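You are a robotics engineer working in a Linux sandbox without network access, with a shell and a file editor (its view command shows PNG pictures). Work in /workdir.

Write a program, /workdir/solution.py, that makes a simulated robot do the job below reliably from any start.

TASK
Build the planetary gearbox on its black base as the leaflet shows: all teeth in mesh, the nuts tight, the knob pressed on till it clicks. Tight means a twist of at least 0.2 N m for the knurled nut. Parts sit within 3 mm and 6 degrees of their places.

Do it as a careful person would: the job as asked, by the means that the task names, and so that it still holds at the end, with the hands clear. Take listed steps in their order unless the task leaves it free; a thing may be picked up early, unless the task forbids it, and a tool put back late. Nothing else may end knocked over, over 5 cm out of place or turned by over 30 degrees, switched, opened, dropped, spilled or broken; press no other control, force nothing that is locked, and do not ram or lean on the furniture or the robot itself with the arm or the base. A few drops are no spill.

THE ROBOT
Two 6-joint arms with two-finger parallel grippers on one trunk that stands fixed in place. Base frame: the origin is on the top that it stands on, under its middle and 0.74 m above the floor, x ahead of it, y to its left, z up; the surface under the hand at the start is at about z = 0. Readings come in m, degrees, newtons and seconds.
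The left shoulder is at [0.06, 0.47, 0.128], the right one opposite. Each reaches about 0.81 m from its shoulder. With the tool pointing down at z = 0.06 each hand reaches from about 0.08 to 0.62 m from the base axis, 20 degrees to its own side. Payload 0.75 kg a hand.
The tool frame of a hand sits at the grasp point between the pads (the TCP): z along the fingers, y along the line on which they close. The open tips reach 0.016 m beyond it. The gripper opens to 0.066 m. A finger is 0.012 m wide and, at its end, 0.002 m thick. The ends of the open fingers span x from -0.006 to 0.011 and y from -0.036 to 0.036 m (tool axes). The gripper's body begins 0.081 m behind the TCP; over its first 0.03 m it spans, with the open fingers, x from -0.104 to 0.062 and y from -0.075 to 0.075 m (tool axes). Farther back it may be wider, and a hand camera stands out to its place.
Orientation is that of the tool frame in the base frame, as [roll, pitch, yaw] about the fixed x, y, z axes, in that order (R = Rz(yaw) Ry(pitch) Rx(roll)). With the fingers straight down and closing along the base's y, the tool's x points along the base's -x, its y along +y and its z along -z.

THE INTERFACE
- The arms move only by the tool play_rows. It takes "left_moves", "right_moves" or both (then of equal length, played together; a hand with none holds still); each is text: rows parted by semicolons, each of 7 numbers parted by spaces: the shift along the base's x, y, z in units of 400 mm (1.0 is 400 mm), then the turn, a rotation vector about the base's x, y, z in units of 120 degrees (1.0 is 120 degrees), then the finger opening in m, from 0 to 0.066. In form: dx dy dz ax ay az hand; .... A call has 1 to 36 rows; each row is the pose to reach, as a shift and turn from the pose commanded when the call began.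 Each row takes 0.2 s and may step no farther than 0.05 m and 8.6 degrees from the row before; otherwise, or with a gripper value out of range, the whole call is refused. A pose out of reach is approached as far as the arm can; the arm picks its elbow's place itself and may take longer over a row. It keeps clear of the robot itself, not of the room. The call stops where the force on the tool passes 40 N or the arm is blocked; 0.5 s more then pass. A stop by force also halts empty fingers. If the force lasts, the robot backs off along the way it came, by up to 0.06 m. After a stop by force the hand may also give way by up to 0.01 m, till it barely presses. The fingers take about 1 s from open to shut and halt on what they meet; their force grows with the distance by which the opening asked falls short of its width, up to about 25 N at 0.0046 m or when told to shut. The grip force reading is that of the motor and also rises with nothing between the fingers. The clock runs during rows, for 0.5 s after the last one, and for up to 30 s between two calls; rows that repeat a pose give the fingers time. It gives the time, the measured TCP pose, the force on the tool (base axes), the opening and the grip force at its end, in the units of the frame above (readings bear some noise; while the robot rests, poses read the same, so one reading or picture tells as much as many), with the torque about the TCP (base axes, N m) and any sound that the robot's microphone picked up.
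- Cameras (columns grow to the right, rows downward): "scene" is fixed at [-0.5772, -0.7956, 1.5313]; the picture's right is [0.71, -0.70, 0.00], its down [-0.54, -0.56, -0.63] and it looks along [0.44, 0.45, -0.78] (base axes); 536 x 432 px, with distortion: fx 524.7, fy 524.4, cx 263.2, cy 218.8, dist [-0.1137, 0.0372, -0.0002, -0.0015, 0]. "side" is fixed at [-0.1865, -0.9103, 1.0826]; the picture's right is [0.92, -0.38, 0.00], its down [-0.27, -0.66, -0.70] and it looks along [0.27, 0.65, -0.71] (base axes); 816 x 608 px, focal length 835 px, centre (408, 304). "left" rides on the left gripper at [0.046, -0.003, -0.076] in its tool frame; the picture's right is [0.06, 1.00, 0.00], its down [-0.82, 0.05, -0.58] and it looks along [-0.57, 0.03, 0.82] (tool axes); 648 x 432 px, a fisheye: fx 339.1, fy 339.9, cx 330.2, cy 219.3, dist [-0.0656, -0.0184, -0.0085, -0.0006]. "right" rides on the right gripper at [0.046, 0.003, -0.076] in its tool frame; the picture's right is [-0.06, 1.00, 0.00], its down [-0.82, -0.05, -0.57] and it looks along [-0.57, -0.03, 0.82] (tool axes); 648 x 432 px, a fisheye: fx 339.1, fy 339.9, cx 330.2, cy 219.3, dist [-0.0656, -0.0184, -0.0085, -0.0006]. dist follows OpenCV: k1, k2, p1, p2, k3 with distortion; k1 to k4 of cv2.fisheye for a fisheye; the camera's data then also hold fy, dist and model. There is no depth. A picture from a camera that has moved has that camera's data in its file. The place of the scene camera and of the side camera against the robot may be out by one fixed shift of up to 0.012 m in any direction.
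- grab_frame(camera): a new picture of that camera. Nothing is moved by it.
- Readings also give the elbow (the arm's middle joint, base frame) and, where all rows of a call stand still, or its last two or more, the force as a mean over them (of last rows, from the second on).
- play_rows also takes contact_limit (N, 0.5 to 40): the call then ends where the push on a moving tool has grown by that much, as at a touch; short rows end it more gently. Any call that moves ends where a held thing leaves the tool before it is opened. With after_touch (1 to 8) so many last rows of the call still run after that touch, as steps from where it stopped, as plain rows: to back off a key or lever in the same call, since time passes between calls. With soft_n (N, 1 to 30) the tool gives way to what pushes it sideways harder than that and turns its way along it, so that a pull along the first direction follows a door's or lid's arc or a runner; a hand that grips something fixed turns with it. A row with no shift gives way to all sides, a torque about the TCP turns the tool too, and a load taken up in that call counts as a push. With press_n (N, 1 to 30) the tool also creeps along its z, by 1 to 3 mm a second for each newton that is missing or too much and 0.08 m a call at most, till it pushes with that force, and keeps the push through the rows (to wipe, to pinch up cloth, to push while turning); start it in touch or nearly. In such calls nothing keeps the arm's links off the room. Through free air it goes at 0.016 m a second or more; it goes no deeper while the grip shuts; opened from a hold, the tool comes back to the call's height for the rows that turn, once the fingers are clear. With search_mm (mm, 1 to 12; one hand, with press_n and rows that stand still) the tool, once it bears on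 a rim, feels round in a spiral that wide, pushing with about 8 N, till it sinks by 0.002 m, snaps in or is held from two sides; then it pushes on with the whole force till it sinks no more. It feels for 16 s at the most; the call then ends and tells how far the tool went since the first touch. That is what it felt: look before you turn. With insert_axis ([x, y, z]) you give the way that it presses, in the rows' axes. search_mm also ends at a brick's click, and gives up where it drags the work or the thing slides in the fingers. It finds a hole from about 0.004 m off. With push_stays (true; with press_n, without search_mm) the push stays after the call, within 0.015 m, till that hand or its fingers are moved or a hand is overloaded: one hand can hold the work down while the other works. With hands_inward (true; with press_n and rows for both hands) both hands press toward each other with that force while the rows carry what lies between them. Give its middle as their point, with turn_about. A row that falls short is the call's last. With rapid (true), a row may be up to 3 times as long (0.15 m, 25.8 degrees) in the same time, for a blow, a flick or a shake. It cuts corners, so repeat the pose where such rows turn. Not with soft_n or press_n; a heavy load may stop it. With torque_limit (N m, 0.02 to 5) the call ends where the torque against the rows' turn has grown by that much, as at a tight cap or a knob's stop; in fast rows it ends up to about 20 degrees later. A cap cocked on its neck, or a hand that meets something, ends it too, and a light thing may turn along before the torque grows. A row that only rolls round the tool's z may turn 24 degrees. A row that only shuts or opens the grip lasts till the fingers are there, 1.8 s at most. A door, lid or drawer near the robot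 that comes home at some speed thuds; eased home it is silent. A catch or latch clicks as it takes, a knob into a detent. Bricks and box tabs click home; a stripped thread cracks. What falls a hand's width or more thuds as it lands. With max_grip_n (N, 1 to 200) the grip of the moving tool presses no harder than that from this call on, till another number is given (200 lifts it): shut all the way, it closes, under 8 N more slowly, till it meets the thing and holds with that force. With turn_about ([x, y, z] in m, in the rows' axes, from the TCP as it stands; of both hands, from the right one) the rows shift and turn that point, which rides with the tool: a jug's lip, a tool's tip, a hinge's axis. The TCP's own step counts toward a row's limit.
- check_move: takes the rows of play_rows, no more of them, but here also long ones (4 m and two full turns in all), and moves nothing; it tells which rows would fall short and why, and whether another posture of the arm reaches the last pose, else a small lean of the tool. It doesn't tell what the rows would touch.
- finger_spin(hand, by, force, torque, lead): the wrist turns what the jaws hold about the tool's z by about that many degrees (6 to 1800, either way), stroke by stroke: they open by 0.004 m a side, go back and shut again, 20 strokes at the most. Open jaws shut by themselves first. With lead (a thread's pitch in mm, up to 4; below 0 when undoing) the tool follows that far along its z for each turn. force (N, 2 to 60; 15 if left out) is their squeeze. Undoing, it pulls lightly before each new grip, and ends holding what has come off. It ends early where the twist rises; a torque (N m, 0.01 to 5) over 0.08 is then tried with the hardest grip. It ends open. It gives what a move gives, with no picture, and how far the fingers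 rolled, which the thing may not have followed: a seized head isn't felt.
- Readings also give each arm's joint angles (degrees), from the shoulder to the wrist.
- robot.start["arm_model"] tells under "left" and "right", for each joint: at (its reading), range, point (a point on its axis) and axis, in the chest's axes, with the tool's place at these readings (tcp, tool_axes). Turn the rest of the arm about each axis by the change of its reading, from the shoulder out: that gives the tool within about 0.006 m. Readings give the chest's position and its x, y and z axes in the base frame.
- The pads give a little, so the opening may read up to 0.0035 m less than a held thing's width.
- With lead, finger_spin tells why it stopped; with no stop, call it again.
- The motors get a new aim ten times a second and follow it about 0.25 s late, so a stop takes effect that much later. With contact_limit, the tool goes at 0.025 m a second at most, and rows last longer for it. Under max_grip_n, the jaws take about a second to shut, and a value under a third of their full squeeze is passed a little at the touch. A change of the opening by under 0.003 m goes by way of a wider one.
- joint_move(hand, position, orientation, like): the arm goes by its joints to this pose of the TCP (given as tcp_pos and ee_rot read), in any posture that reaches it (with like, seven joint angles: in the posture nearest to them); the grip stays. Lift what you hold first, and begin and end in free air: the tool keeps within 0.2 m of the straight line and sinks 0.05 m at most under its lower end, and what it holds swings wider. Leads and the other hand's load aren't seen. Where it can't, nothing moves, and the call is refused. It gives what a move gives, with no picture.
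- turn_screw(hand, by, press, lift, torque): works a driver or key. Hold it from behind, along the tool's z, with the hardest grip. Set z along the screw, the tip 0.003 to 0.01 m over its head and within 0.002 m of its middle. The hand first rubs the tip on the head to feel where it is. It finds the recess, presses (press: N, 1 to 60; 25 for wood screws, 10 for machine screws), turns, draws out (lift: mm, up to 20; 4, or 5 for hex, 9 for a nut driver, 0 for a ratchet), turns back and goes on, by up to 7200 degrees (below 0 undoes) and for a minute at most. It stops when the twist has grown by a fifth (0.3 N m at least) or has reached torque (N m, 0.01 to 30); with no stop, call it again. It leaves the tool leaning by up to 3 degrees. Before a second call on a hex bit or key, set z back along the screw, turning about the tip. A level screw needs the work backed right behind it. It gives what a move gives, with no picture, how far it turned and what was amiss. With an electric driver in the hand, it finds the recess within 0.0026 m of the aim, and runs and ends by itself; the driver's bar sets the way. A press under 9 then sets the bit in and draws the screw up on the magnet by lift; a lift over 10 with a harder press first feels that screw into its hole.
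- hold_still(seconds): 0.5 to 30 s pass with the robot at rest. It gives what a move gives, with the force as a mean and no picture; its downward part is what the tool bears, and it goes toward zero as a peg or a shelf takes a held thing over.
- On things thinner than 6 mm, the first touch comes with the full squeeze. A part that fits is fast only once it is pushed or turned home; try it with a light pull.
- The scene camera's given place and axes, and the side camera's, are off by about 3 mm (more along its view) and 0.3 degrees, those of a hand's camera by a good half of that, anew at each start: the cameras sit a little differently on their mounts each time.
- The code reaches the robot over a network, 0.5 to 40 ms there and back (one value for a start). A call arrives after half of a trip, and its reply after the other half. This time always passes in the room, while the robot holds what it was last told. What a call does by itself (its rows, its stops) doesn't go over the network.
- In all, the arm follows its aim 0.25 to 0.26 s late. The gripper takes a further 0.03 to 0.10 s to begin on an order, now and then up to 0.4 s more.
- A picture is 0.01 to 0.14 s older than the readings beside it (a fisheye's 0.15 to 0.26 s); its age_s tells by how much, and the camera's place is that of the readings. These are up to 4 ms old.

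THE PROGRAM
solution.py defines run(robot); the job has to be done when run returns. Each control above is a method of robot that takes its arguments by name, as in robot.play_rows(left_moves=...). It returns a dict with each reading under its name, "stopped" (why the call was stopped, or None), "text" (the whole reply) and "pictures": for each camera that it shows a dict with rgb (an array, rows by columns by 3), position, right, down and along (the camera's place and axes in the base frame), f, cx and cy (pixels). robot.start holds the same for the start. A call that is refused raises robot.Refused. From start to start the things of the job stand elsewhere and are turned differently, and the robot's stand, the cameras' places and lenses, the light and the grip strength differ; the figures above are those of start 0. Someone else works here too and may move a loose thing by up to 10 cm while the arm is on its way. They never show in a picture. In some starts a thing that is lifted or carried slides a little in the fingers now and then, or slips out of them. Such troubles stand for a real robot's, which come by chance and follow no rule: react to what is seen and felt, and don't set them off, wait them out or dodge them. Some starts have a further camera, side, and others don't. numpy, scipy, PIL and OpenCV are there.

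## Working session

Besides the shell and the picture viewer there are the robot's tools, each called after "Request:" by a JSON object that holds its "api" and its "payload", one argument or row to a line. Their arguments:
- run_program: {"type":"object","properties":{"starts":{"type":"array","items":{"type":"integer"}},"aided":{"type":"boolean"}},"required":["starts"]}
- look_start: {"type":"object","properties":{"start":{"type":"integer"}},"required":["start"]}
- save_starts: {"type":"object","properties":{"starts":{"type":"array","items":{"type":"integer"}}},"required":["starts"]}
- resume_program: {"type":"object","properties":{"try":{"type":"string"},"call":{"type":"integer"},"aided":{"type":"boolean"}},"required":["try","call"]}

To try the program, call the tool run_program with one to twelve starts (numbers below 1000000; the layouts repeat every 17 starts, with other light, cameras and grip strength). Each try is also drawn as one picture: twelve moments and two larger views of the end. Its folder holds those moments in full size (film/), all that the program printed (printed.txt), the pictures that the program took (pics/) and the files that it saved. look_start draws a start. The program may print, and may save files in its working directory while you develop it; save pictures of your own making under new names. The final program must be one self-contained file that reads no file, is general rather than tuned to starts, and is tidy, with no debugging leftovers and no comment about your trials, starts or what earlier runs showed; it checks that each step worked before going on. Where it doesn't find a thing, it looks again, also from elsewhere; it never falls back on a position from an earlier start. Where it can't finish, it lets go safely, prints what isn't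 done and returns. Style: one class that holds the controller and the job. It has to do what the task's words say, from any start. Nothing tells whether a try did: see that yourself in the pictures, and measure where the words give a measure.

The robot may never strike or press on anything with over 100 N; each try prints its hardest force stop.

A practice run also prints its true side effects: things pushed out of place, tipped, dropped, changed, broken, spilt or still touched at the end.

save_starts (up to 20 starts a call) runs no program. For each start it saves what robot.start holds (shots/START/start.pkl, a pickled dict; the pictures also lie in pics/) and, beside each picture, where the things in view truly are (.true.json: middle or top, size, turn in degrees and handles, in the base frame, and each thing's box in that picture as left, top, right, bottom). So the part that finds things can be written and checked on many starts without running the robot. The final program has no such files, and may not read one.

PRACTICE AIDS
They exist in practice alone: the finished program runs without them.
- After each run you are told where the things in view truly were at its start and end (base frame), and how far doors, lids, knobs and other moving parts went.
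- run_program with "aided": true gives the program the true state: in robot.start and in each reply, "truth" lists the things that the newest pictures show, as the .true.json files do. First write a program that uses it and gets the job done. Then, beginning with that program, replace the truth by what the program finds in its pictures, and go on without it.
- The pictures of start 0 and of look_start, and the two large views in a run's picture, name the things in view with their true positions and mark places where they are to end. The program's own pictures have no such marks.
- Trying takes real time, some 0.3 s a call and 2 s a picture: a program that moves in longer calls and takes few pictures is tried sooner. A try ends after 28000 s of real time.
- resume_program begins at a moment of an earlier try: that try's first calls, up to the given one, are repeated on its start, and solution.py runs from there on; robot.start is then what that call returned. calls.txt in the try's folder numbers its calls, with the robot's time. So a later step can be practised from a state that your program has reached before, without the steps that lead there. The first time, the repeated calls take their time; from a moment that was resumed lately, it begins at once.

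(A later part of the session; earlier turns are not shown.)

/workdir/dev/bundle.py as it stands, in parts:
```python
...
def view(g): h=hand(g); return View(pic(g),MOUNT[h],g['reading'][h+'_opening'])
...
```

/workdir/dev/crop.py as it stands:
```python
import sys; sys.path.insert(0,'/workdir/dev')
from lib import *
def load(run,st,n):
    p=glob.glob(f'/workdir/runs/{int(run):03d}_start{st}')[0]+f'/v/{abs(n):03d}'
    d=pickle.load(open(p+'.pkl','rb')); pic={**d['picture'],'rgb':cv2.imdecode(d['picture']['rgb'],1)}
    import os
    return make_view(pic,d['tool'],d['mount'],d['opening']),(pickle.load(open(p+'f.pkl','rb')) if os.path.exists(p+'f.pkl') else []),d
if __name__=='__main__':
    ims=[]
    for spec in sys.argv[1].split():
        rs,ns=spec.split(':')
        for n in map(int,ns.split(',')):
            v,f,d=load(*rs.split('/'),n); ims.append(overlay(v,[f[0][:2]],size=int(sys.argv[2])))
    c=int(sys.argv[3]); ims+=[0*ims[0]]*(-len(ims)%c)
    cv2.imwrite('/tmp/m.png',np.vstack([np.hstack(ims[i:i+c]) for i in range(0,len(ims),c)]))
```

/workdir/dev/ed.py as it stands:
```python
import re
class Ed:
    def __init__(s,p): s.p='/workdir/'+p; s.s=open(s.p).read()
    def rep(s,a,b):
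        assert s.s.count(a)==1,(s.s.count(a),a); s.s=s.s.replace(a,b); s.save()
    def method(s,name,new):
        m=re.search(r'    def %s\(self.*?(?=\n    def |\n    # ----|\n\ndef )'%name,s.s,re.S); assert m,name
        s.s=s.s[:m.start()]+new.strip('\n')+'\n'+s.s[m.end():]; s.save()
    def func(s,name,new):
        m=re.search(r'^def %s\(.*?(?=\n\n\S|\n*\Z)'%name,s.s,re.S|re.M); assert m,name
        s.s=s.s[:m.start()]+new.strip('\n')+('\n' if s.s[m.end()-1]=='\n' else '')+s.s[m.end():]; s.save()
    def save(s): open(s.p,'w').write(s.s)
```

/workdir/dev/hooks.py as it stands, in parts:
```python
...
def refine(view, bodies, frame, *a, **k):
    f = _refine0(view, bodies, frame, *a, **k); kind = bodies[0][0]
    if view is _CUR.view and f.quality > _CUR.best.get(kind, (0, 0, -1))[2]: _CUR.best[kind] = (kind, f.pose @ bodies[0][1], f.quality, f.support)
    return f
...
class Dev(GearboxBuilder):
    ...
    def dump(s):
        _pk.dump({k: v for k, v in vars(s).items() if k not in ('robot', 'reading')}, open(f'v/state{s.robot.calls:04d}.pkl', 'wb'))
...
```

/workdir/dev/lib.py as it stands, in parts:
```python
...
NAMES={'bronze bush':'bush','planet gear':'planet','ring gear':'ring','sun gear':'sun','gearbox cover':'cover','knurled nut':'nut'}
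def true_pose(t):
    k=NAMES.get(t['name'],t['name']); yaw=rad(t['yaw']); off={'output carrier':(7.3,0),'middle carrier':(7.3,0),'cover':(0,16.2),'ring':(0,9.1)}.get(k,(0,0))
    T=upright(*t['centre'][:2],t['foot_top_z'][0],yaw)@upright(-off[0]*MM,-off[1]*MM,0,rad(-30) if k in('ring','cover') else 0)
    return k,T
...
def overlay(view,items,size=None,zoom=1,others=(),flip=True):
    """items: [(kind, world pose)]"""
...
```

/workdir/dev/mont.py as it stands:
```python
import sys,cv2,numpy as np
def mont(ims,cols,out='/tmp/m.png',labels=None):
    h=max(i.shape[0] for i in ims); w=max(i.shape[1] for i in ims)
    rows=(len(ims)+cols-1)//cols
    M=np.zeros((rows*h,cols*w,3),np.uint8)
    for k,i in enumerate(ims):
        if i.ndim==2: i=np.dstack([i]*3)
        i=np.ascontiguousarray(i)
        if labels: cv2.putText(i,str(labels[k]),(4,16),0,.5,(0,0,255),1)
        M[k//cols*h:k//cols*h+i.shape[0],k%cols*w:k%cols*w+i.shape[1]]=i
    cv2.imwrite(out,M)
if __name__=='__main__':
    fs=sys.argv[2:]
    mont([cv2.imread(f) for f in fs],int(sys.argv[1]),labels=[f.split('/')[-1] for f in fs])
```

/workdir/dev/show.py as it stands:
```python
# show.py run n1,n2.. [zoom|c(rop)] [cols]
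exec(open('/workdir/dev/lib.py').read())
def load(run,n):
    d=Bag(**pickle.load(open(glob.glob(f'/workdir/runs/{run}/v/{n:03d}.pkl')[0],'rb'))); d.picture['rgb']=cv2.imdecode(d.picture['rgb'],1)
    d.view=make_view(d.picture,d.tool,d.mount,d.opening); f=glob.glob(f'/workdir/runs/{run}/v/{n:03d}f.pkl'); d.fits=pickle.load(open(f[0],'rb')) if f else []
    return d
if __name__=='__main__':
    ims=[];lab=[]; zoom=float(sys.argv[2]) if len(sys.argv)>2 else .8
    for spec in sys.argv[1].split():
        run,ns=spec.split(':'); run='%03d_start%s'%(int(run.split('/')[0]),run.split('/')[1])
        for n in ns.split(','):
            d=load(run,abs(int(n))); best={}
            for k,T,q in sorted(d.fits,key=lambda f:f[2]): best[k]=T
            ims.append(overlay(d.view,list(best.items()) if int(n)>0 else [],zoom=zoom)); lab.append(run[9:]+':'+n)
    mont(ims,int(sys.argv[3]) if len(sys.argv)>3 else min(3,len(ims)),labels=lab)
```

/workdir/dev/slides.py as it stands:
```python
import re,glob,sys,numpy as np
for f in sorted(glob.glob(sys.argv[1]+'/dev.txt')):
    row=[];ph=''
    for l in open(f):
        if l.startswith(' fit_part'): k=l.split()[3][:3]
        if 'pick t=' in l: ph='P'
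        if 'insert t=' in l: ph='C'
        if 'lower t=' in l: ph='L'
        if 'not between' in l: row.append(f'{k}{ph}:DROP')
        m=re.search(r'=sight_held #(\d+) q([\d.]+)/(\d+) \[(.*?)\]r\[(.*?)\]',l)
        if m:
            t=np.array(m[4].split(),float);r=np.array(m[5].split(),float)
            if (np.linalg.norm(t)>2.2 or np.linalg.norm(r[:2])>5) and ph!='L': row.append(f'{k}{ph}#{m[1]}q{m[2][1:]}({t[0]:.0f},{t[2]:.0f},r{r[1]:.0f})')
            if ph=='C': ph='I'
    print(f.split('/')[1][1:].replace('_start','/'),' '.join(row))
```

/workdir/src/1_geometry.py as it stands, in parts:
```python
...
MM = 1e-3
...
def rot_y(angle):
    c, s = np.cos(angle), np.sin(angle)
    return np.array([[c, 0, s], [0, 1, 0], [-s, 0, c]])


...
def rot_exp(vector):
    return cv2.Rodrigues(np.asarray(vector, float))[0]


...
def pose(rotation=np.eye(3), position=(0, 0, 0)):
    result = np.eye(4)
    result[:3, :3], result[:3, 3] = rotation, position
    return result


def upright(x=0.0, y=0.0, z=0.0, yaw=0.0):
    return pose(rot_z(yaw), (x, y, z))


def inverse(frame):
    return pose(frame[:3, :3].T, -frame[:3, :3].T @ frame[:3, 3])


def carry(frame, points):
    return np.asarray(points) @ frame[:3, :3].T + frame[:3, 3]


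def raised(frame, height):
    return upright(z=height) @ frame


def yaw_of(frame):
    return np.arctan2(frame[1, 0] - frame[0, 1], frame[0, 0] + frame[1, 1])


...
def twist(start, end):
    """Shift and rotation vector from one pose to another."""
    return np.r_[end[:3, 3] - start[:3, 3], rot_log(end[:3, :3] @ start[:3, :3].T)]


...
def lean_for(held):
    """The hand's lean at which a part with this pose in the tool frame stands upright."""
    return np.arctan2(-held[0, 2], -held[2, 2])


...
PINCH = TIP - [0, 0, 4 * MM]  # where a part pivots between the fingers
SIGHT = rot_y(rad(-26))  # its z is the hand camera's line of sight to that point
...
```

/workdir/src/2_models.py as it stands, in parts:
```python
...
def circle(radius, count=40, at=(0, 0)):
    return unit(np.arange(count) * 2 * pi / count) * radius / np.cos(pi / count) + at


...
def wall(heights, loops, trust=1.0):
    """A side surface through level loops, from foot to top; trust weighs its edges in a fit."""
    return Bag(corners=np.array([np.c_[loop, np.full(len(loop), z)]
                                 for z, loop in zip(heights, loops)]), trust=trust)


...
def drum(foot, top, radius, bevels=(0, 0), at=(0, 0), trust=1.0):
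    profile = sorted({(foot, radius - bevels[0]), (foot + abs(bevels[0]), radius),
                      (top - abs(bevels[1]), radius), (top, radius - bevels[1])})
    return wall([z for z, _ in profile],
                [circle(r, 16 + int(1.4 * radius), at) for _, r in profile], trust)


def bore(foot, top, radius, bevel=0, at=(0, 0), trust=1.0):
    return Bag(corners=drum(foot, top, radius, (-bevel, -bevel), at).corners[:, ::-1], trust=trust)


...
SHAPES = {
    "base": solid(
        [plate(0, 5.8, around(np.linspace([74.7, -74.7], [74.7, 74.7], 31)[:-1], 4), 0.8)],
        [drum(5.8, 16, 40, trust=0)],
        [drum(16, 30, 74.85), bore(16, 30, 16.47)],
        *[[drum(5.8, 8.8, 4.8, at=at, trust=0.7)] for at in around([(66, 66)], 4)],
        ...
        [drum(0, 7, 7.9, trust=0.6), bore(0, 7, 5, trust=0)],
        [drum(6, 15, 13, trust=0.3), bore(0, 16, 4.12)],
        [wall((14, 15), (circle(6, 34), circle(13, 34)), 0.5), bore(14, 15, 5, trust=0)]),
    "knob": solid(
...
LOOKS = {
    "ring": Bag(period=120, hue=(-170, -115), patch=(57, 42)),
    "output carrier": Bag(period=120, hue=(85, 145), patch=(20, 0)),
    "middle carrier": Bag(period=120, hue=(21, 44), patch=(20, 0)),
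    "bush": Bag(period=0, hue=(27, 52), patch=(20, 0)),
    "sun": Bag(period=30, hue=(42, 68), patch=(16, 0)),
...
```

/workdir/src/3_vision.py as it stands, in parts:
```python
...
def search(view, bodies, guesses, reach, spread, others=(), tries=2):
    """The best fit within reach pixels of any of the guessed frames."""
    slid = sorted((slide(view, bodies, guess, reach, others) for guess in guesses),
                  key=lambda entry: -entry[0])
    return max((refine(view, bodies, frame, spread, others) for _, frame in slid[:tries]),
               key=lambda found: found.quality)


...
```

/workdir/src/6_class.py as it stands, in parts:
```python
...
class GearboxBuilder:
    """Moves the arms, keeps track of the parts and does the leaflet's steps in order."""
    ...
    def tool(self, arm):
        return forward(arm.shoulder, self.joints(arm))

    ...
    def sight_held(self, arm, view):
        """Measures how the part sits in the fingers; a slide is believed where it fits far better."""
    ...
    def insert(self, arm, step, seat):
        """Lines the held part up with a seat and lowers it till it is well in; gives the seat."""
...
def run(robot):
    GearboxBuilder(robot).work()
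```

```bash
cd /workdir && python dev/slides.py 'runs/021_*' | cut -c1-250; cd dev; cat > t_ring.py <<'EOF'
exec(open('/workdir/dev/show.py').read().split("if __name__")[0])
ims=[]
for n in 20,22,23:
    d=load('021_start15',n); view=d.view; held=d.held
    pinch=pose(position=PINCH); body=[(held.kind,inverse(pinch)@held.pose)]
    t=time.time(); res=[]
    for rx,z in product((-8,-4,0,4,8),(-4,0,4,8)):
        f=search(view,body,[view.tool@pinch@pose(rot_exp([rad(rx),0,0])@rot_y(rad(a)),(0,0,z*MM)) for a in (-8,0,8)],24,(3,1,3,4,8,3),tries=1)
        f=refine(view,body,f.pose,(3,1,3,4,8,3))
        res.append((f.quality,rx,z,f.pose))
    res.sort(key=lambda r:-r[0])
    for q,rx,z,T in res[:5]:
        w=twist(np.eye(4),inverse(view.tool@pinch)@T); print(n,'%.2f'%q,rx,z,w[:3]*1e3,deg(w[3:]))
    print(time.time()-t)
    ims.append(overlay(view,[(held.kind,res[0][3]@body[0][1])],zoom=.7))
mont(ims,3)
EOF
python t_ring.py
```

```text
21/1 busC#8q.77(0,-0,r-18) rinP#26q.63(1,3,r2) plaP:DROP
21/11 
21/15 rinC#20q.29(-1,-0,r1) plaP#37q.38(1,1,r-1) nutL:DROP
21/16 
21/18 plaP#37q.38(2,2,r0)
21/23 
21/6 rinP#17q.54(0,2,r0)
21/9 
20 0.66 -4 0 [3.52 0.19 6.36] [-1.4   2.47 -2.96]
20 0.66 0 8 [3.52 0.19 6.35] [-1.4   2.46 -2.96]
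20 0.66 0 4 [3.52 0.2  6.34] [-1.41  2.45 -2.96]
20 0.61 4 8 [3.35 0.28 6.45] [-1.27  2.52 -2.82]
20 0.40 -4 4 [ 2.17 -0.04  5.07] [-2.76  5.92 -2.49]
0.976599931716919
22 0.48 0 0 [ 1.88 -1.89  5.53] [ 2.87 -0.4  -0.07]
22 0.48 4 8 [ 1.82 -1.89  5.55] [ 2.88 -0.37  0.  ]
22 0.48 4 4 [ 1.97 -1.9   5.55] [ 2.87 -0.36 -0.17]
22 0.47 0 4 [ 1.5  -1.89  5.58] [ 2.86 -0.32  0.41]
22 0.44 8 8 [ 3.23 -2.03  6.03] [ 3.4  -1.08 -1.73]
0.913963794708252
23 0.47 0 0 [ 0.76 -0.06  0.14] [-1.31  0.64 -0.94]
23 0.47 0 4 [ 0.66 -0.07  0.1 ] [-1.33  0.63 -0.81]
23 0.47 4 8 [ 0.61 -0.06  0.12] [-1.31  0.61 -0.77]
23 0.47 -4 -4 [ 0.64 -0.07  0.1 ] [-1.33  0.61 -0.8 ]
23 0.37 8 8 [2.84 0.49 1.79] [ 0.28 -0.96 -2.64]
0.9562997817993164
```

View /tmp/m.png

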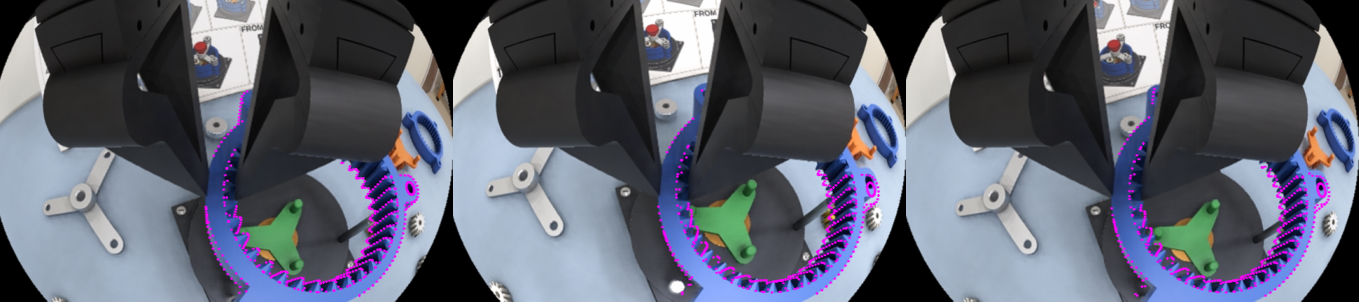

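```bash
cd /workdir/dev; cat > t_true.py <<'EOF'
exec(open('/workdir/dev/lib.py').read())
import re,collections
S=collections.defaultdict(list)
for f in sorted(sum([glob.glob(f'/workdir/runs/{a}/dev.txt') for a in sys.argv[1:]],[])):
    for l in open(f):
        if l.startswith(' fit_part'): k=' '.join(l.split()[3:])
        if 'insert t=' in l: ph='C'
        if 'lower t=' in l: ph='L'
        if '=sight_held' in l: hq=l.split()[2]
        m=re.search(r'=sight_stack #(\d+).* part \[(.*?)\] tilt (\S+)',l)
        if not m: continue
        d=pickle.load(open(f[:-7]+'v/%03d.pkl'%int(m[1]),'rb'))
        if not d['truth']: continue
        B=d['base']; c=np.r_[np.round((B[0,3]-.048)*10)/10+.048,np.round(B[1,3]*20)/20,0]; B=upright(*c,np.round(yaw_of(B)/(pi/2))*pi/2)
        p=carry(B,np.array(m[2].split(),float)*MM)
        T=[(true_pose(t)[1][:3,3],t['tilt'],t['centre'][2]) for t in d['truth'] if NAMES.get(t['name'],t['name'])==k]
        if not T: continue
        t,tilt,zc=min(T,key=lambda t:norm(t[0]-p)); t[2]=zc-SHAPES[k].height/2; e=(p-t)*1e3
        if norm(e)>40: continue
        x=d['tool'][:2,0]; x=x/norm(x); e=np.r_[e[:2]@x,e[:2]@[-x[1],x[0]],e[2]]
        S[k].append(e)
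        if norm(e[:2])>2.2 or abs(e[2])>3 or abs(tilt-float(m[3]))>4: print(f.split('/')[-2],k,ph,m[1],hq,e,'tilt',m[3],tilt)
for k,x in S.items(): print(k,len(x),np.median(x,0),np.percentile(abs(x-np.median(x,0)),90,axis=0))
EOF
python t_true.py '021_*'
```

```text
021_start1 bush C 4 q0.47/284 [1.28 0.25 3.2 ] tilt 2.5 2
021_start1 bush C 5 q0.48/235 [ 0.35 -0.07  3.3 ] tilt 0.9 1
021_start1 bush L 6 q0.45/254 [ 1.13 -0.07 -2.6 ] tilt 1.7 23
021_start1 bush C 8 q0.77/368 [-3.47 -0.34 -0.2 ] tilt 23.5 23
021_start1 ring C 61 q0.67/1063 [ 0.72  2.21 -0.5 ] tilt 0.7 1
021_start15 ring C 20 q0.29/440 [-0.4  -5.07  7.5 ] tilt 1.3 2
021_start15 ring L 21 q0.25/390 [ -2.79   0.24 -17.3 ] tilt 1.1 27
021_start15 planet C 75 q0.39/298 [ 0.12 -0.29  5.7 ] tilt 3.2 5
021_start15 planet C 76 q0.43/331 [-0.13  0.18  5.4 ] tilt 0.1 4
021_start15 planet L 77 q0.48/373 [0.29 0.06 5.9 ] tilt 0.2 4
021_start15 nut L 104 q0.48/136 [-2.98 -1.48 -3.3 ] tilt 2.6 0
021_start15 nut L 105 q0.42/107 [ 4.34 -1.31  5.1 ] tilt 9.0 0
021_start15 nut C 110 q0.48/118 [-2.23  0.39 -2.9 ] tilt 1.9 1
021_start15 nut C 111 q0.43/107 [-2.96  0.71 -2.6 ] tilt 0.4 1
021_start15 nut L 112 q0.55/133 [-2.29  1.25 -2.2 ] tilt 1.0 0
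021_start15 nut L 129 q0.56/132 [-4.15 -0.35 -5.2 ] tilt 3.4 0
021_start15 nut L 130 q0.55/130 [-3.94 -0.6  -5.3 ] tilt 2.9 1
021_start15 nut L 131 q0.57/133 [-4.44 -0.13 -5.5 ] tilt 3.9 0
021_start15 nut L 132 q0.55/129 [-3.73 -0.3  -5.6 ] tilt 3.2 1
021_start15 nut L 133 q0.55/135 [-4.39 -0.85 -5.7 ] tilt 3.8 0
021_start15 nut L 134 q0.60/145 [-4.14 -0.41 -5.5 ] tilt 3.6 1
021_start15 nut L 135 q0.43/117 [-2.63 -0.86  8.1 ] tilt 9.2 0
021_start15 nut L 136 q0.43/115 [-2.71 -0.81  8.1 ] tilt 8.8 0
021_start15 nut L 137 q0.41/106 [-4.52 -1.17 -9.8 ] tilt 0.2 9
021_start15 nut C 143 q0.59/155 [-0.06 -0.31 -3.3 ] tilt 0.6 1
021_start15 nut L 144 q0.41/107 [-3.28 -0.4  -7.7 ] tilt 0.7 0
021_start15 nut L 145 q0.45/130 [-2.56 -0.33 -7.3 ] tilt 0.2 0
021_start15 nut L 146 q0.43/113 [-3.24 -0.44 -7.7 ] tilt 0.5 1
021_start15 nut L 147 q0.43/111 [-2.87 -0.79 -7.6 ] tilt 0.6 1
021_start15 nut L 148 q0.42/110 [-3.75 -0.75 -6.8 ] tilt 0.4 0
021_start15 nut L 149 q0.42/110 [-3.22 -0.84 -7.5 ] tilt 0.4 1
021_start15 nut L 150 q0.41/104 [-3.07 -0.3  -7.6 ] tilt 0.6 0
021_start15 nut L 151 q0.43/128 [-3.68 -0.76 -7.4 ] tilt 0.2 0
021_start15 nut L 152 q0.42/111 [-3.54 -0.38 -6.8 ] tilt 0.2 0
021_start15 nut L 158 q0.39/99 [-2.98 -0.31 -6.6 ] tilt 0.3 0
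021_start15 nut L 159 q0.41/122 [-3.38 -0.77 -7.2 ] tilt 0.9 0
021_start15 nut L 160 q0.44/124 [-3.29 -0.84 -7.  ] tilt 0.3 1
021_start15 nut L 161 q0.46/136 [-2.91 -0.61 -7.8 ] tilt 1.9 3
021_start15 nut L 162 q0.41/123 [-3.55 -0.64 -7.5 ] tilt 0.9 0
021_start15 nut L 163 q0.40/117 [-3.5  -1.22 -7.  ] tilt 0.2 1
021_start15 nut L 164 q0.39/101 [-3.4  -0.33 -7.8 ] tilt 0.6 1
021_start15 nut L 165 q0.42/126 [-3.48 -0.66 -7.1 ] tilt 0.3 1
021_start15 nut L 166 q0.40/102 [-3.03 -0.71 -7.6 ] tilt 0.4 1
021_start15 nut L 167 q0.39/104 [-3.91 -0.32 -7.9 ] tilt 0.6 0
021_start15 nut C 173 q0.58/160 [-0.46 -0.2  -3.4 ] tilt 0.3 0
021_start15 nut L 174 q0.37/91 [-2.27 -0.53 -5.7 ] tilt 1.0 0
021_start15 nut L 175 q0.49/134 [-2.58 -0.47 -5.9 ] tilt 4.3 0
021_start15 nut L 176 q0.47/130 [-2.24 -0.1  -5.9 ] tilt 0.3 5
021_start15 nut L 177 q0.40/101 [-2.66 -0.46 -6.4 ] tilt 0.6 1
021_start15 nut L 178 q0.44/117 [-2.25 -0.35 -6.  ] tilt 1.7 2
021_start15 nut L 179 q0.44/119 [-2.82 -1.09 -6.6 ] tilt 0.1 1
021_start15 nut L 180 q0.46/120 [-2.71 -0.92 -5.9 ] tilt 0.6 0
021_start15 nut L 181 q0.42/108 [-3.31 -0.81 -6.7 ] tilt 0.3 1
021_start15 nut L 182 q0.45/116 [-2.53 -0.76 -6.8 ] tilt 0.5 1
021_start15 nut L 188 q0.46/124 [-2.69 -1.51 -5.2 ] tilt 3.5 0
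021_start15 nut L 189 q0.53/138 [-2.99 -0.87 -5.1 ] tilt 2.1 1
021_start15 nut L 190 q0.51/135 [-2.19 -0.2  -5.6 ] tilt 0.1 4
021_start15 nut L 191 q0.51/134 [-2.01 -0.39 -5.9 ] tilt 0.9 2
021_start15 nut L 192 q0.49/131 [-2.07 -0.48 -6.  ] tilt 0.9 2
021_start15 nut L 193 q0.53/144 [-1.98 -0.83 -5.8 ] tilt 0.9 2
021_start15 nut L 194 q0.49/132 [-2.18 -0.28 -5.4 ] tilt 0.8 3
021_start15 nut L 195 q0.54/149 [-2.61 -0.96 -5.6 ] tilt 0.8 3
021_start15 nut L 196 q0.53/144 [-2.33 -0.93 -5.8 ] tilt 0.9 3
021_start15 nut L 197 q0.54/148 [-2.31 -1.09 -5.6 ] tilt 0.6 3
021_start15 nut C 202 q0.51/142 [-1.43 -0.42 -4.3 ] tilt 1.8 2
021_start15 nut C 203 q0.49/134 [-0.92 -0.96 -4.5 ] tilt 0.1 1
021_start15 nut L 204 q0.41/102 [-2.98 -0.9  -6.4 ] tilt 0.2 0
021_start15 nut L 205 q0.42/103 [-2.79 -0.78 -7.3 ] tilt 0.6 0
021_start15 nut L 206 q0.40/103 [-2.85 -0.51 -6.6 ] tilt 0.1 0
021_start15 nut L 207 q0.39/96 [-2.99 -0.54 -6.7 ] tilt 0.2 0
021_start15 nut L 208 q0.41/104 [-2.91 -0.28 -6.6 ] tilt 0.5 0
021_start15 nut L 209 q0.39/116 [-2.74 -0.39 -7.3 ] tilt 0.7 0
021_start15 nut L 210 q0.40/107 [-2.95 -1.02 -6.8 ] tilt 0.3 0
021_start15 nut L 211 q0.40/99 [-3.05 -0.62 -7.2 ] tilt 0.6 1
021_start15 nut L 212 q0.39/98 [-3.39 -1.02 -6.8 ] tilt 0.7 1
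021_start15 nut L 218 q0.35/92 [-3.99 -0.95 -8.  ] tilt 0.1 0
021_start15 nut L 219 q0.42/118 [-3.85 -0.94 -8.6 ] tilt 1.0 2
021_start15 nut L 220 q0.40/123 [-4.73 -0.6  -7.8 ] tilt 0.4 1
021_start15 nut L 221 q0.43/130 [-4.14 -0.61 -8.1 ] tilt 1.4 3
021_start15 nut L 222 q0.41/136 [-3.88 -0.81 -8.4 ] tilt 0.2 2
021_start15 nut L 223 q0.42/132 [-4.26 -0.39 -7.9 ] tilt 1.1 1
021_start15 nut L 224 q0.40/137 [-4.16 -1.16 -8.7 ] tilt 0.6 1
021_start15 nut L 225 q0.43/131 [-4.02 -0.18 -8.1 ] tilt 0.2 2
021_start15 nut L 226 q0.42/114 [-3.45 -0.78 -8.  ] tilt 0.5 2
021_start15 nut L 227 q0.40/123 [-4.28 -0.94 -8.  ] tilt 1.4 1
021_start15 nut C 232 q0.55/152 [-0.7  -0.39 -3.6 ] tilt 1.8 2
021_start15 nut C 233 q0.56/156 [-0.65 -1.12 -3.8 ] tilt 0.4 0
021_start15 nut L 234 q0.44/112 [-3.08 -0.81 -7.1 ] tilt 0.0 1
021_start15 nut L 235 q0.45/120 [-3.   -1.44 -8.  ] tilt 1.2 2
021_start15 nut L 236 q0.43/108 [-3.88 -0.79 -6.9 ] tilt 0.8 0
021_start15 nut L 237 q0.40/99 [-2.81 -0.41 -7.8 ] tilt 0.2 0
021_start15 nut L 238 q0.44/116 [-3.72 -0.85 -7.  ] tilt 0.8 0
021_start15 nut L 239 q0.44/116 [-3.54 -0.38 -7.7 ] tilt 0.2 1
021_start15 nut L 240 q0.44/115 [-3.75 -1.04 -7.7 ] tilt 0.1 1
021_start15 nut L 241 q0.41/108 [-3.16 -0.11 -7.8 ] tilt 0.5 1
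021_start15 nut L 242 q0.45/119 [-3.68 -0.72 -6.9 ] tilt 0.6 1
021_start15 nut L 248 q0.40/97 [-4.11 -0.7  -7.5 ] tilt 0.7 0
021_start15 nut L 249 q0.41/117 [-4.1   0.02 -7.9 ] tilt 0.6 1
021_start15 nut L 250 q0.44/111 [-4.43 -0.6  -8.1 ] tilt 0.3 1
021_start15 nut L 251 q0.44/114 [-3.6  -0.16 -8.7 ] tilt 0.3 2
021_start15 nut L 252 q0.41/105 [-4.1  -0.72 -7.8 ] tilt 0.6 1
021_start15 nut L 253 q0.43/109 [-4.38 -0.58 -8.3 ] tilt 0.5 1
021_start15 nut L 254 q0.41/107 [-4.38 -0.24 -7.6 ] tilt 1.1 1
021_start15 nut L 255 q0.42/109 [-4.08 -0.94 -7.6 ] tilt 1.1 1
021_start15 nut L 256 q0.42/108 [-4.38 -0.45 -7.7 ] tilt 0.4 2
021_start15 nut L 257 q0.45/118 [-4.17 -0.09 -8.2 ] tilt 1.4 3
021_start15 nut C 262 q0.52/146 [-1.31 -0.85 -3.8 ] tilt 2.1 2
021_start15 nut C 263 q0.57/160 [-0.31 -0.74 -3.6 ] tilt 0.6 1
021_start15 nut L 264 q0.40/109 [-3.1  -0.16 -7.3 ] tilt 0.5 0
021_start15 nut L 265 q0.40/108 [-3.63 -0.67 -7.1 ] tilt 0.4 0
021_start23 sun C 79 q0.54/410 [-2.25 -0.23 -0.95] tilt 1.5 1
021_start23 nut L 128 q0.65/180 [-2.47 -0.09 -0.6 ] tilt 14.5 16
021_start23 nut L 129 q0.61/168 [-2.55  0.41 -0.9 ] tilt 13.4 15
021_start9 nut C 112 q0.60/151 [-2.14 -0.47 -3.2 ] tilt 0.9 1
021_start9 nut C 128 q0.66/214 [-0.09 -0.41 -6.1 ] tilt 1.6 5
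021_start9 nut C 129 q0.68/201 [-0.03  1.58 -5.4 ] tilt 5.2 3
021_start9 nut C 130 q0.70/226 [-0.34 -1.32 -5.2 ] tilt 7.6 9
021_start9 nut C 131 q0.65/211 [ 0.57  1.02 -5.3 ] tilt 0.5 1
021_start9 nut L 132 q0.67/194 [ 1.53  0.68 -4.9 ] tilt 4.6 1
bush 39 [-0.62 -0.03 -0.2 ] [0.96 0.52 1.18]
output carrier 24 [-0.02  0.01  0.2 ] [0.86 0.81 0.6 ]
ring 37 [0.16 0.4  0.5 ] [0.9  1.22 1.14]
planet 147 [ 0.31 -0.02  0.7 ] [0.79 0.68 1.  ]
middle carrier 24 [ 0.69  0.   -0.4 ] [0.73 0.77 0.75]
sun 23 [ 0.15  0.02 -0.55] [1.05 0.83 1.2 ]
cover 12 [-0.07 -0.23 -0.15] [0.55 0.48 0.55]
nut 159 [-2.53 -0.46 -5.5 ] [2.46 0.92 4.52]
```

```bash
cd /workdir; grep -B6 -A3 'sight_held #128' runs/021_start9/dev.txt | cut -c1-140; grep -B5 'sight_held #112' runs/021_start9/dev.txt | cut -c1-140; grep -B5 'sight_held #143\|sight_held #173' runs/021_start15/dev.txt | cut -c1-140; python dev/crop.py "21/9:127,128,112 21/15:143,75 21/1:4,6 21/23:128" 330 4
```

```text
   =sight_loose #126 q0.61/244 [0.7 -1.2 -0.4]r[0.0 0.0 -0.0] z-0.6 tilt0
   =settle[8] [0.2 0.6 2.4]r[0.1 -0.2 -0.3]
   =fingers[1] 16.0 -> 24.8 31.1N
   =sight_held #127 q0.65/213 [-0.4 -0.8 0.0]r[0.0 0.1 11.8] gap 24.8
  =carry_over[1] [52 38 52 23 85 85]
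  insert t=1126 c=844 right nut
   =sight_held #128 q0.66/214 [0.1 0.1 -0.0]r[-0.0 0.0 -2.4] gap 24.8
   =sight_stack #128 q0.54/740 [-3.0 -1.3 -0.4]r[-0.1 0.6 -0.3] part [-29.7 58.3 121.4] tilt 1.6
   =sight_held #129 q0.68/201 [-0.0 -0.5 -0.0]r[0.0 -0.0 12.9] gap 24.8
   =sight_stack #129 q0.54/845 [0.1 -0.1 0.4]r[0.0 -0.0 -0.1] part [-33.9 55.7 108.1] tilt 5.2
   =settle[1] [0.4 0.4 -0.1]r[0.3 -0.2 0.2]
   =fingers[1] 16.0 -> 24.7 29.5N
   =sight_held #111 q0.54/134 [-0.3 -0.2 -0.0]r[0.1 -0.2 -6.8] gap 24.7
  =carry_over[1] [48 39 49  2 83 -4]
  insert t=876 c=678 right nut
   =sight_held #112 q0.60/151 [0.1 0.1 0.0]r[-0.0 0.3 3.8] gap 24.7
   =sight_held #141 q0.59/158 [0.2 0.1 -0.0]r[0.0 -0.2 -0.2] gap 23.2
  =carry_over[1] [-55  20  80   0  80   4]
  insert t=1294 c=1016 left nut
   =sight_held #142 q0.57/151 [0.1 0.0 -0.0]r[-0.0 -0.0 0.0] gap 23.2
   =sight_stack #142 q0.55/1554 [0.0 0.3 -0.1]r[0.1 0.0 0.0] part [-32.4 50.3 111.8] tilt 0.4
   =sight_held #143 q0.59/155 [0.0 -0.0 0.0]r[0.0 0.0 -0.0] gap 23.2
--
   =sight_held #171 q0.62/167 [-0.2 0.1 0.0]r[-0.0 -0.2 -0.2] gap 24.9
  =carry_over[1] [-56  21  79   1  81   2]
  insert t=1672 c=1341 left nut
   =sight_held #172 q0.60/167 [0.1 -0.0 -0.0]r[-0.1 -0.2 -0.2] gap 24.7
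   =sight_stack #172 q0.57/1567 [-0.1 -0.2 -0.0]r[-0.1 -0.0 0.0] part [-32.6 49.6 110.8] tilt 1.5
   =sight_held #173 q0.58/160 [0.1 0.0 -0.0]r[-0.0 -0.1 -0.1] gap 24.7
```

View /tmp/m.png

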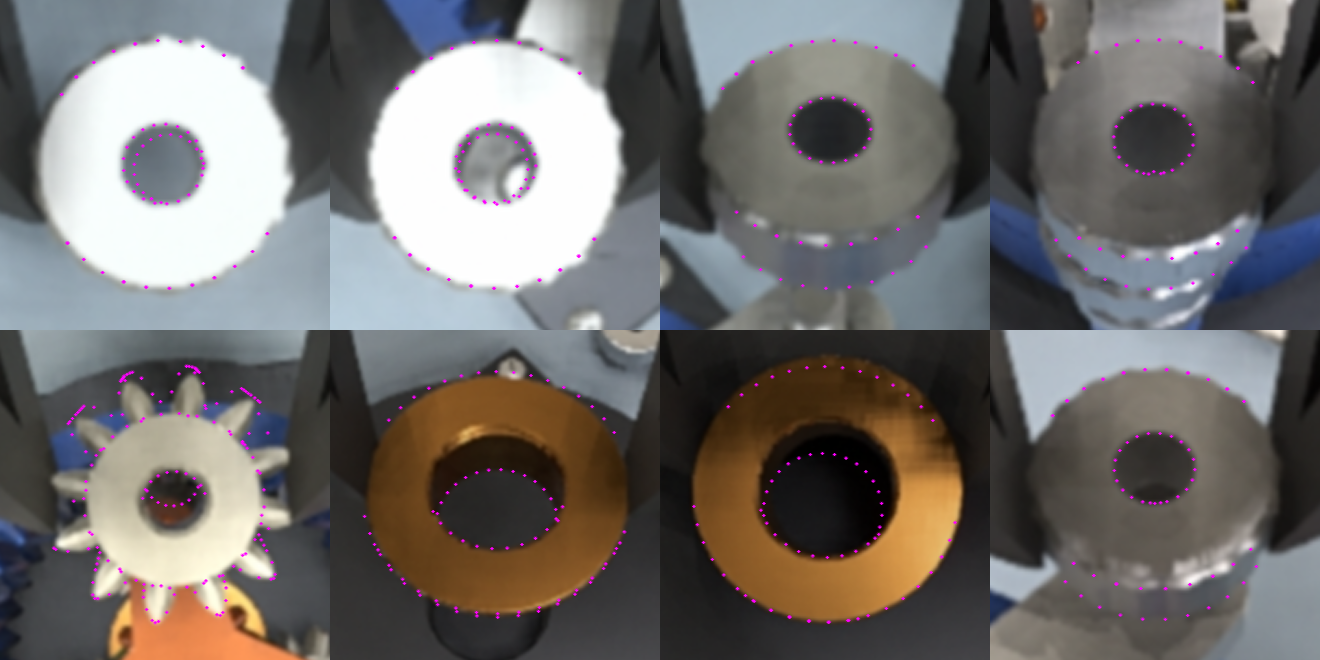

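```bash
cd /workdir/dev; cat > cases.py <<'EOF'
exec(open('/workdir/dev/show.py').read().split("if __name__")[0])
import re,collections
def cases(*pats):
    out=[]
    for f in sorted(sum([glob.glob(f'/workdir/runs/{a}/dev.txt') for a in pats],[])):
        seq=0
        for l in open(f):
            if l.startswith(' fit_part'): k=' '.join(l.split()[3:])
            if 'insert t=' in l: ph='C'; seq+=1; i=0
            if 'lower t=' in l: ph='L'
            m=re.search(r'=sight_stack #(\d+).* part \[(.*?)\] tilt (\S+)',l)
            if m: i+=1; out.append(Bag(run=f.split('/')[-2],n=int(m[1]),kind=k,ph=ph,seq=seq,i=i))
    return out
def opened(c):
    d=load(c.run,c.n); B=d.base; B=upright(np.round((B[0,3]-.048)*10)/10+.048,np.round(B[1,3]*20)/20,0,np.round(yaw_of(B)/(pi/2))*pi/2)
    seen=[T for k,T,q in d.fits if k=='base'][0]; M=inverse(d.tool)@seen@inverse(B)
    T=[(carry(M,np.r_[true_pose(t)[1][:2,3],t['centre'][2]]),t['tilt']) for t in d.truth or [] if NAMES.get(t['name'],t['name'])==c.kind]
    if not T: return
    d.mid=lambda H: carry(H,(0,0,.008 if c.kind=='nut' else SHAPES[c.kind].height/2))
    d.true,d.tilt=min(T,key=lambda t:norm(t[0]-d.mid(d.held.pose)))
    d.up=M[:3,2]
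    return d if norm(d.true-d.mid(d.held.pose))<.03 else None
EOF
cat > t_nutdist.py <<'EOF'
exec(open('/workdir/dev/cases.py').read())
for c in cases('021_*'):
    if c.kind!='nut' or c.i!=2: continue
    d=opened(c)
    if not d: continue
    H=pose(position=d.true-d.mid(d.held.pose))@d.held.pose
    P=pose(SIGHT,PINCH); body=[('nut',inverse(P)@H)]
    f=search(d.view,body,[d.tool@P],10,(3,3,3,.5,2,.5)); f=refine(d.view,body,f.pose,(3,3,3,.5,2,.5))
    G=inverse(d.tool)@f.pose@body[0][1]
    print(c.run[4:],c.n,'lean %.0f'%deg(lean_for(H)),'est',(d.mid(d.held.pose)-d.true)@SIGHT*1e3,'free',(d.mid(G)-d.true)@SIGHT*1e3,'q%.2f'%f.quality,'true',d.true*1e3,'gap %.1f'%(d.opening*1e3))
EOF
python t_nutdist.py
```

```text
start11 96 lean -0 est [ 0.58 -0.83  1.71] free [ 0.49 -0.81  2.75] q0.59 true [ 4.11  0.8  11.2 ] gap 23.1
start11 113 lean 0 est [0.47 0.33 0.6 ] free [0.34 0.24 1.73] q0.53 true [ 2.75 -0.42 12.09] gap 23.0
start11 130 lean 0 est [-0.07 -0.4   0.82] free [ 0.02 -0.45  2.45] q0.29 true [ 3.85  0.33 11.04] gap 23.4
start15 103 lean -0 est [-0.72  1.19  1.06] free [-0.75  1.12  0.96] q0.47 true [ 4.54 -1.14 11.89] gap 25.1
start15 111 lean 15 est [-0.79 -0.7   3.5 ] free [-0.69 -0.7   2.43] q0.45 true [4.19 0.61 9.2 ] gap 24.4
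start15 128 lean 16 est [0.99 0.21 1.43] free [0.92 0.21 1.86] q0.60 true [ 4.1  -0.15 13.14] gap 24.5
start15 143 lean 0 est [1.03 0.39 2.65] free [1.06 0.33 2.72] q0.59 true [ 3.6  -0.28 10.18] gap 23.2
start15 158 lean 0 est [2.35 0.17 5.65] free [0.59 0.26 1.18] q0.57 true [ 4.19 -0.08  6.97] gap 23.2
start15 173 lean -0 est [0.71 0.16 2.91] free [0.84 0.13 2.07] q0.59 true [ 3.64 -0.12  9.18] gap 24.7
start15 188 lean 0 est [4.2  0.86 5.47] free [0.5  0.82 2.37] q0.57 true [ 2.74 -0.79  6.69] gap 23.2
start15 203 lean -1 est [0.82 1.01 4.02] free [0.94 0.94 2.06] q0.61 true [ 3.75 -0.95  8.74] gap 24.3
start15 218 lean 1 est [4.76 0.69 6.04] free [0.5  0.85 2.25] q0.60 true [ 2.69 -0.65  6.48] gap 24.6
start15 233 lean -0 est [0.9  1.17 3.24] free [1.01 1.13 2.3 ] q0.57 true [ 3.68 -1.08  9.91] gap 24.5
start15 248 lean 2 est [3.95 1.09 6.06] free [0.53 0.92 1.77] q0.61 true [ 4.35 -0.78  6.25] gap 23.2
start15 263 lean -1 est [0.87 0.76 3.06] free [0.99 0.73 2.32] q0.59 true [ 4.72 -0.69  9.58] gap 24.9
start16 108 lean -0 est [-0.26 -0.4   0.38] free [-0.23 -0.42  0.55] q0.51 true [ 4.63  0.37 11.96] gap 23.1
start16 125 lean 9 est [1.26 0.82 1.13] free [1.08 0.87 2.75] q0.62 true [ 3.43 -0.71 10.53] gap 23.2
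start16 142 lean 20 est [0.14 1.24 0.4 ] free [0.26 1.07 1.11] q0.48 true [ 1.55 -0.89 11.73] gap 24.5
start18 93 lean -0 est [ 0.04 -0.69  2.25] free [ 0.14 -0.69  1.23] q0.43 true [ 3.41  0.62 10.66] gap 23.0
start18 110 lean 24 est [0.45 0.42 1.88] free [0.55 0.42 0.92] q0.53 true [ 4.16 -0.53 11.61] gap 24.5
start18 126 lean 24 est [0.03 0.1  0.91] free [-0.06  0.09  0.76] q0.50 true [ 3.17 -0.2  11.32] gap 24.8
start23 93 lean -0 est [-0.52 -0.1   1.34] free [-0.55 -0.18  1.18] q0.50 true [ 5.07 -0.   12.45] gap 24.8
start23 110 lean 16 est [ 0.08 -0.4   2.81] free [ 0.06 -0.42  3.29] q0.58 true [ 5.52  0.29 14.07] gap 24.9
start23 127 lean 16 est [-0.73  0.48  1.09] free [-0.71  0.51  1.83] q0.49 true [ 5.03 -0.58 11.68] gap 25.1
start23 135 lean 17 est [-0.35  0.07  0.84] free [-0.78  0.06  1.25] q0.60 true [ 4.9  -0.13 11.78] gap 24.8
start9 97 lean -1 est [-0.93 -0.24  2.67] free [-0.8  -0.14  0.93] q0.50 true [4.57 0.1  9.75] gap 22.9
start9 113 lean 8 est [-0.04  0.1   2.4 ] free [-0.15  0.13  2.21] q0.60 true [ 4.66 -0.25 10.48] gap 24.7
start9 129 lean -24 est [-0.17 -0.61  4.98] free [-0.15 -0.66  4.43] q0.64 true [ 5.21 -0.17 10.62] gap 24.8
```

```bash
cd /workdir; python - <<'EOF'
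import sys; sys.path.insert(0,'dev')
from ed import Ed
e=Ed('src/2_models.py')
e.rep('''        [drum(6, 15, 13, trust=0.3), bore(0, 16, 4.12)],
        [wall((14, 15), (circle(6, 34), circle(13, 34)), 0.5), bore(14, 15, 5, trust=0)]),''','''        [drum(6, 15, 12.8, trust=0.3), bore(0, 16, 4.06)],
        [wall((14, 15), (circle(6, 34), circle(12.8, 34)), 0.5), bore(14, 15, 5, trust=0)]),''')
EOF
cd dev; cat > mk_held.py <<'EOF'
exec(open('/workdir/dev/cases.py').read())
out=[]; cnt=collections.Counter()
for c in cases(*sys.argv[1:]):
    if c.kind=='planet' and c.seq%3 or c.kind=='nut' and c.run=='021_start15' and c.n%6: continue
    d=opened(c)
    if not d: continue
    H=pose(position=d.true-d.mid(d.held.pose))@d.held.pose
    P=pose(position=d.true); body=[(c.kind,inverse(P)@H)]
    a0=np.arctan2(d.up[0],d.up[2])-np.arctan2(H[0,2],H[2,2])
    f=search(d.view,body,[d.tool@P@pose(rot_y(a0+rad(a))) for a in (-d.tilt,0,d.tilt)],12,(2,2,2,2,2,3),tries=3); f=refine(d.view,body,f.pose,(2,2,2,2,2,3))
    c.H=inverse(d.tool)@f.pose@body[0][1]; c.up=d.up; c.q=f.quality
    if norm(d.mid(c.H)-d.true)<.003 and abs(deg(np.arccos(c.H[:3,2]@d.up))-d.tilt)<3 and f.quality>.3: out.append(vars(c)); cnt[c.kind]+=1
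    else: cnt['bad '+c.kind]+=1
pickle.dump(out,open('/tmp/held_cases.pkl','wb')); print(cnt)
EOF
python mk_held.py '021_*'
cat > t_held2.py <<'EOF'
exec(open('/workdir/dev/cases.py').read())
from multiprocessing import Pool
C=[Bag(**c) for c in pickle.load(open('/tmp/held_cases.pkl','rb'))]
def cands(view,kind,H):
    pinch=view.tool@pose(position=PINCH); body=[(kind,pose(position=-PINCH)@H)]
    big=SHAPES[kind].radius>25*MM
    sp=(3,1,2,2 if big else .5,8,3 if LOOKS[kind].period else .5); hs=(1,.5,.1,.1,.2,3 if LOOKS[kind].period else .2)
    fits=[refine(view,body,search(view,body,[pinch],16,hs).pose,hs)]
    for z in (-6,-3,0,3,6):
        f=search(view,body,[raised(pinch,z*MM)@pose(rot_y(rad(a))) for a in range(-42,43,7)],20,sp,tries=2)
        fits.append(refine(view,body,f.pose,sp))
    for z in (-6,-3,0,3,6):
        s2=sp[:4]+(1,)+sp[5:]
        f=search(view,body,[raised(pinch,z*MM)],20,s2); fits.append(refine(view,body,f.pose,s2))
    return [(f.quality,inverse(view.tool)@f.pose@body[0][1]) for f in fits]
def one(i):
    c=C[i]; d=load(c.run,c.n); rng=np.random.default_rng(i); P=pose(position=PINCH); out=[]
    for mode in 'abc':
        t=rng.normal(size=3)*[.6,.3,.8]*MM; r=rng.normal(size=3)*rad([.4,.7,1])
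        if mode=='b': t+=c.up*rng.uniform(2,7)*MM; r+=rng.normal(size=3)*rad([.5,3,1])
        if mode=='c': t-=c.up*rng.uniform(0,5)*MM; r[1]+=rad(rng.uniform(-25,25))*(1 if SHAPES[c.kind].radius<.025 else .4)
        H=P@pose(rot_exp(r),t)@inverse(P)@c.H
        arm=Bag(held=Bag(kind=c.kind,pose=H)); GearboxBuilder.sight_held(None,arm,d.view)
        out.append(dict(i=i,mode=mode,H0=H,old=arm.held.pose,cands=cands(d.view,c.kind,H)))
    return out
t=time.time()
with Pool(2) as p: R=sum(p.map(one,range(len(C))),[])
pickle.dump(R,open('/tmp/held_res.pkl','wb')); print(len(R),time.time()-t)
EOF
timeout 570 python t_held2.py
```

```text
Counter({'nut': 58, 'planet': 51, 'bush': 39, 'ring': 36, 'output carrier': 24, 'middle carrier': 24, 'sun': 20, 'cover': 12, 'bad nut': 5, 'bad sun': 3, 'bad ring': 1})
792 189.05019807815552
```

```bash
cd /workdir/dev; cat > t_held3.py <<'EOF'
exec(open('/workdir/dev/cases.py').read())
C=[Bag(**c) for c in pickle.load(open('/tmp/held_cases.pkl','rb'))]; R=pickle.load(open('/tmp/held_res.pkl','rb'))
def bad(c,H):
    e=(H-c.H)[:3,3]*1e3; z=e@c.up
    return norm(e-z*c.up)>1.2 or abs(z)>2.5 or deg(np.arccos(min(1,H[:3,2]@c.H[:3,2])))>4
P=pose(position=PINCH)
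def pick(r,base,perz,perr,use=slice(None)):
    def sc(k):
        q,H=r['cands'][k]; t=twist(P,H@inverse(r['H0'])@P)
        return q-base*(k>0)-perz*norm(t[:3])*1e3-perr*abs(t[4])
    return r['cands'][max([0]+list(range(1,len(r['cands'])))[use],key=sc)][1]
def rep(name,f):
    s=''
    for k in LOOKS:
        if k=='knob': continue
        s+=' %s %s'%(k[:3],'/'.join(str(sum(bad(C[r['i']],f(r)) for r in R if r['mode']==m and C[r['i']].kind==k)) for m in 'abc'))
    print(name,s)
rep('old',lambda r:r['old'])
rep('oracle',lambda r:min((H for q,H in r['cands']),key=lambda H:bad(C[r['i']],H)))
for a in (0,0,0),(0,.005,.1),(.02,.005,.15),(.02,.01,.15),(0,.015,.2): rep(str(a),lambda r:pick(r,*a))
rep('first5',lambda r:pick(r,0,.005,.1,slice(0,5)))
rep('first3',lambda r:pick(r,0,.005,.1,slice(0,5,2)))
EOF
python t_held3.py
```

```text
old  rin 0/6/0 out 0/1/0 mid 0/2/0 bus 0/28/23 sun 0/16/8 cov 0/5/1 pla 0/38/21 nut 1/52/35
oracle  rin 0/0/0 out 0/0/0 mid 0/0/0 bus 0/0/0 sun 0/0/0 cov 0/1/0 pla 0/0/0 nut 0/0/1
(0, 0, 0)  rin 0/0/0 out 0/0/0 mid 0/0/0 bus 0/0/0 sun 0/1/0 cov 0/2/0 pla 0/0/0 nut 0/0/2
(0, 0.005, 0.1)  rin 0/0/0 out 0/0/0 mid 0/0/0 bus 0/0/0 sun 0/1/0 cov 0/2/0 pla 0/0/0 nut 0/0/2
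(0.02, 0.005, 0.15)  rin 0/0/0 out 0/0/0 mid 0/0/0 bus 0/0/0 sun 0/2/0 cov 0/2/0 pla 0/0/0 nut 0/0/2
(0.02, 0.01, 0.15)  rin 0/0/0 out 0/0/0 mid 0/0/0 bus 0/1/0 sun 0/3/0 cov 0/2/0 pla 0/0/0 nut 0/0/3
(0, 0.015, 0.2)  rin 0/0/0 out 0/0/0 mid 0/0/0 bus 0/1/0 sun 0/2/0 cov 0/1/0 pla 0/0/0 nut 0/0/3
first5  rin 0/0/0 out 0/0/0 mid 0/0/0 bus 0/0/0 sun 0/1/0 cov 0/1/0 pla 0/0/0 nut 0/1/2
first3  rin 0/0/0 out 0/0/0 mid 0/0/0 bus 0/0/0 sun 0/1/0 cov 0/2/0 pla 0/0/0 nut 0/2/4
```

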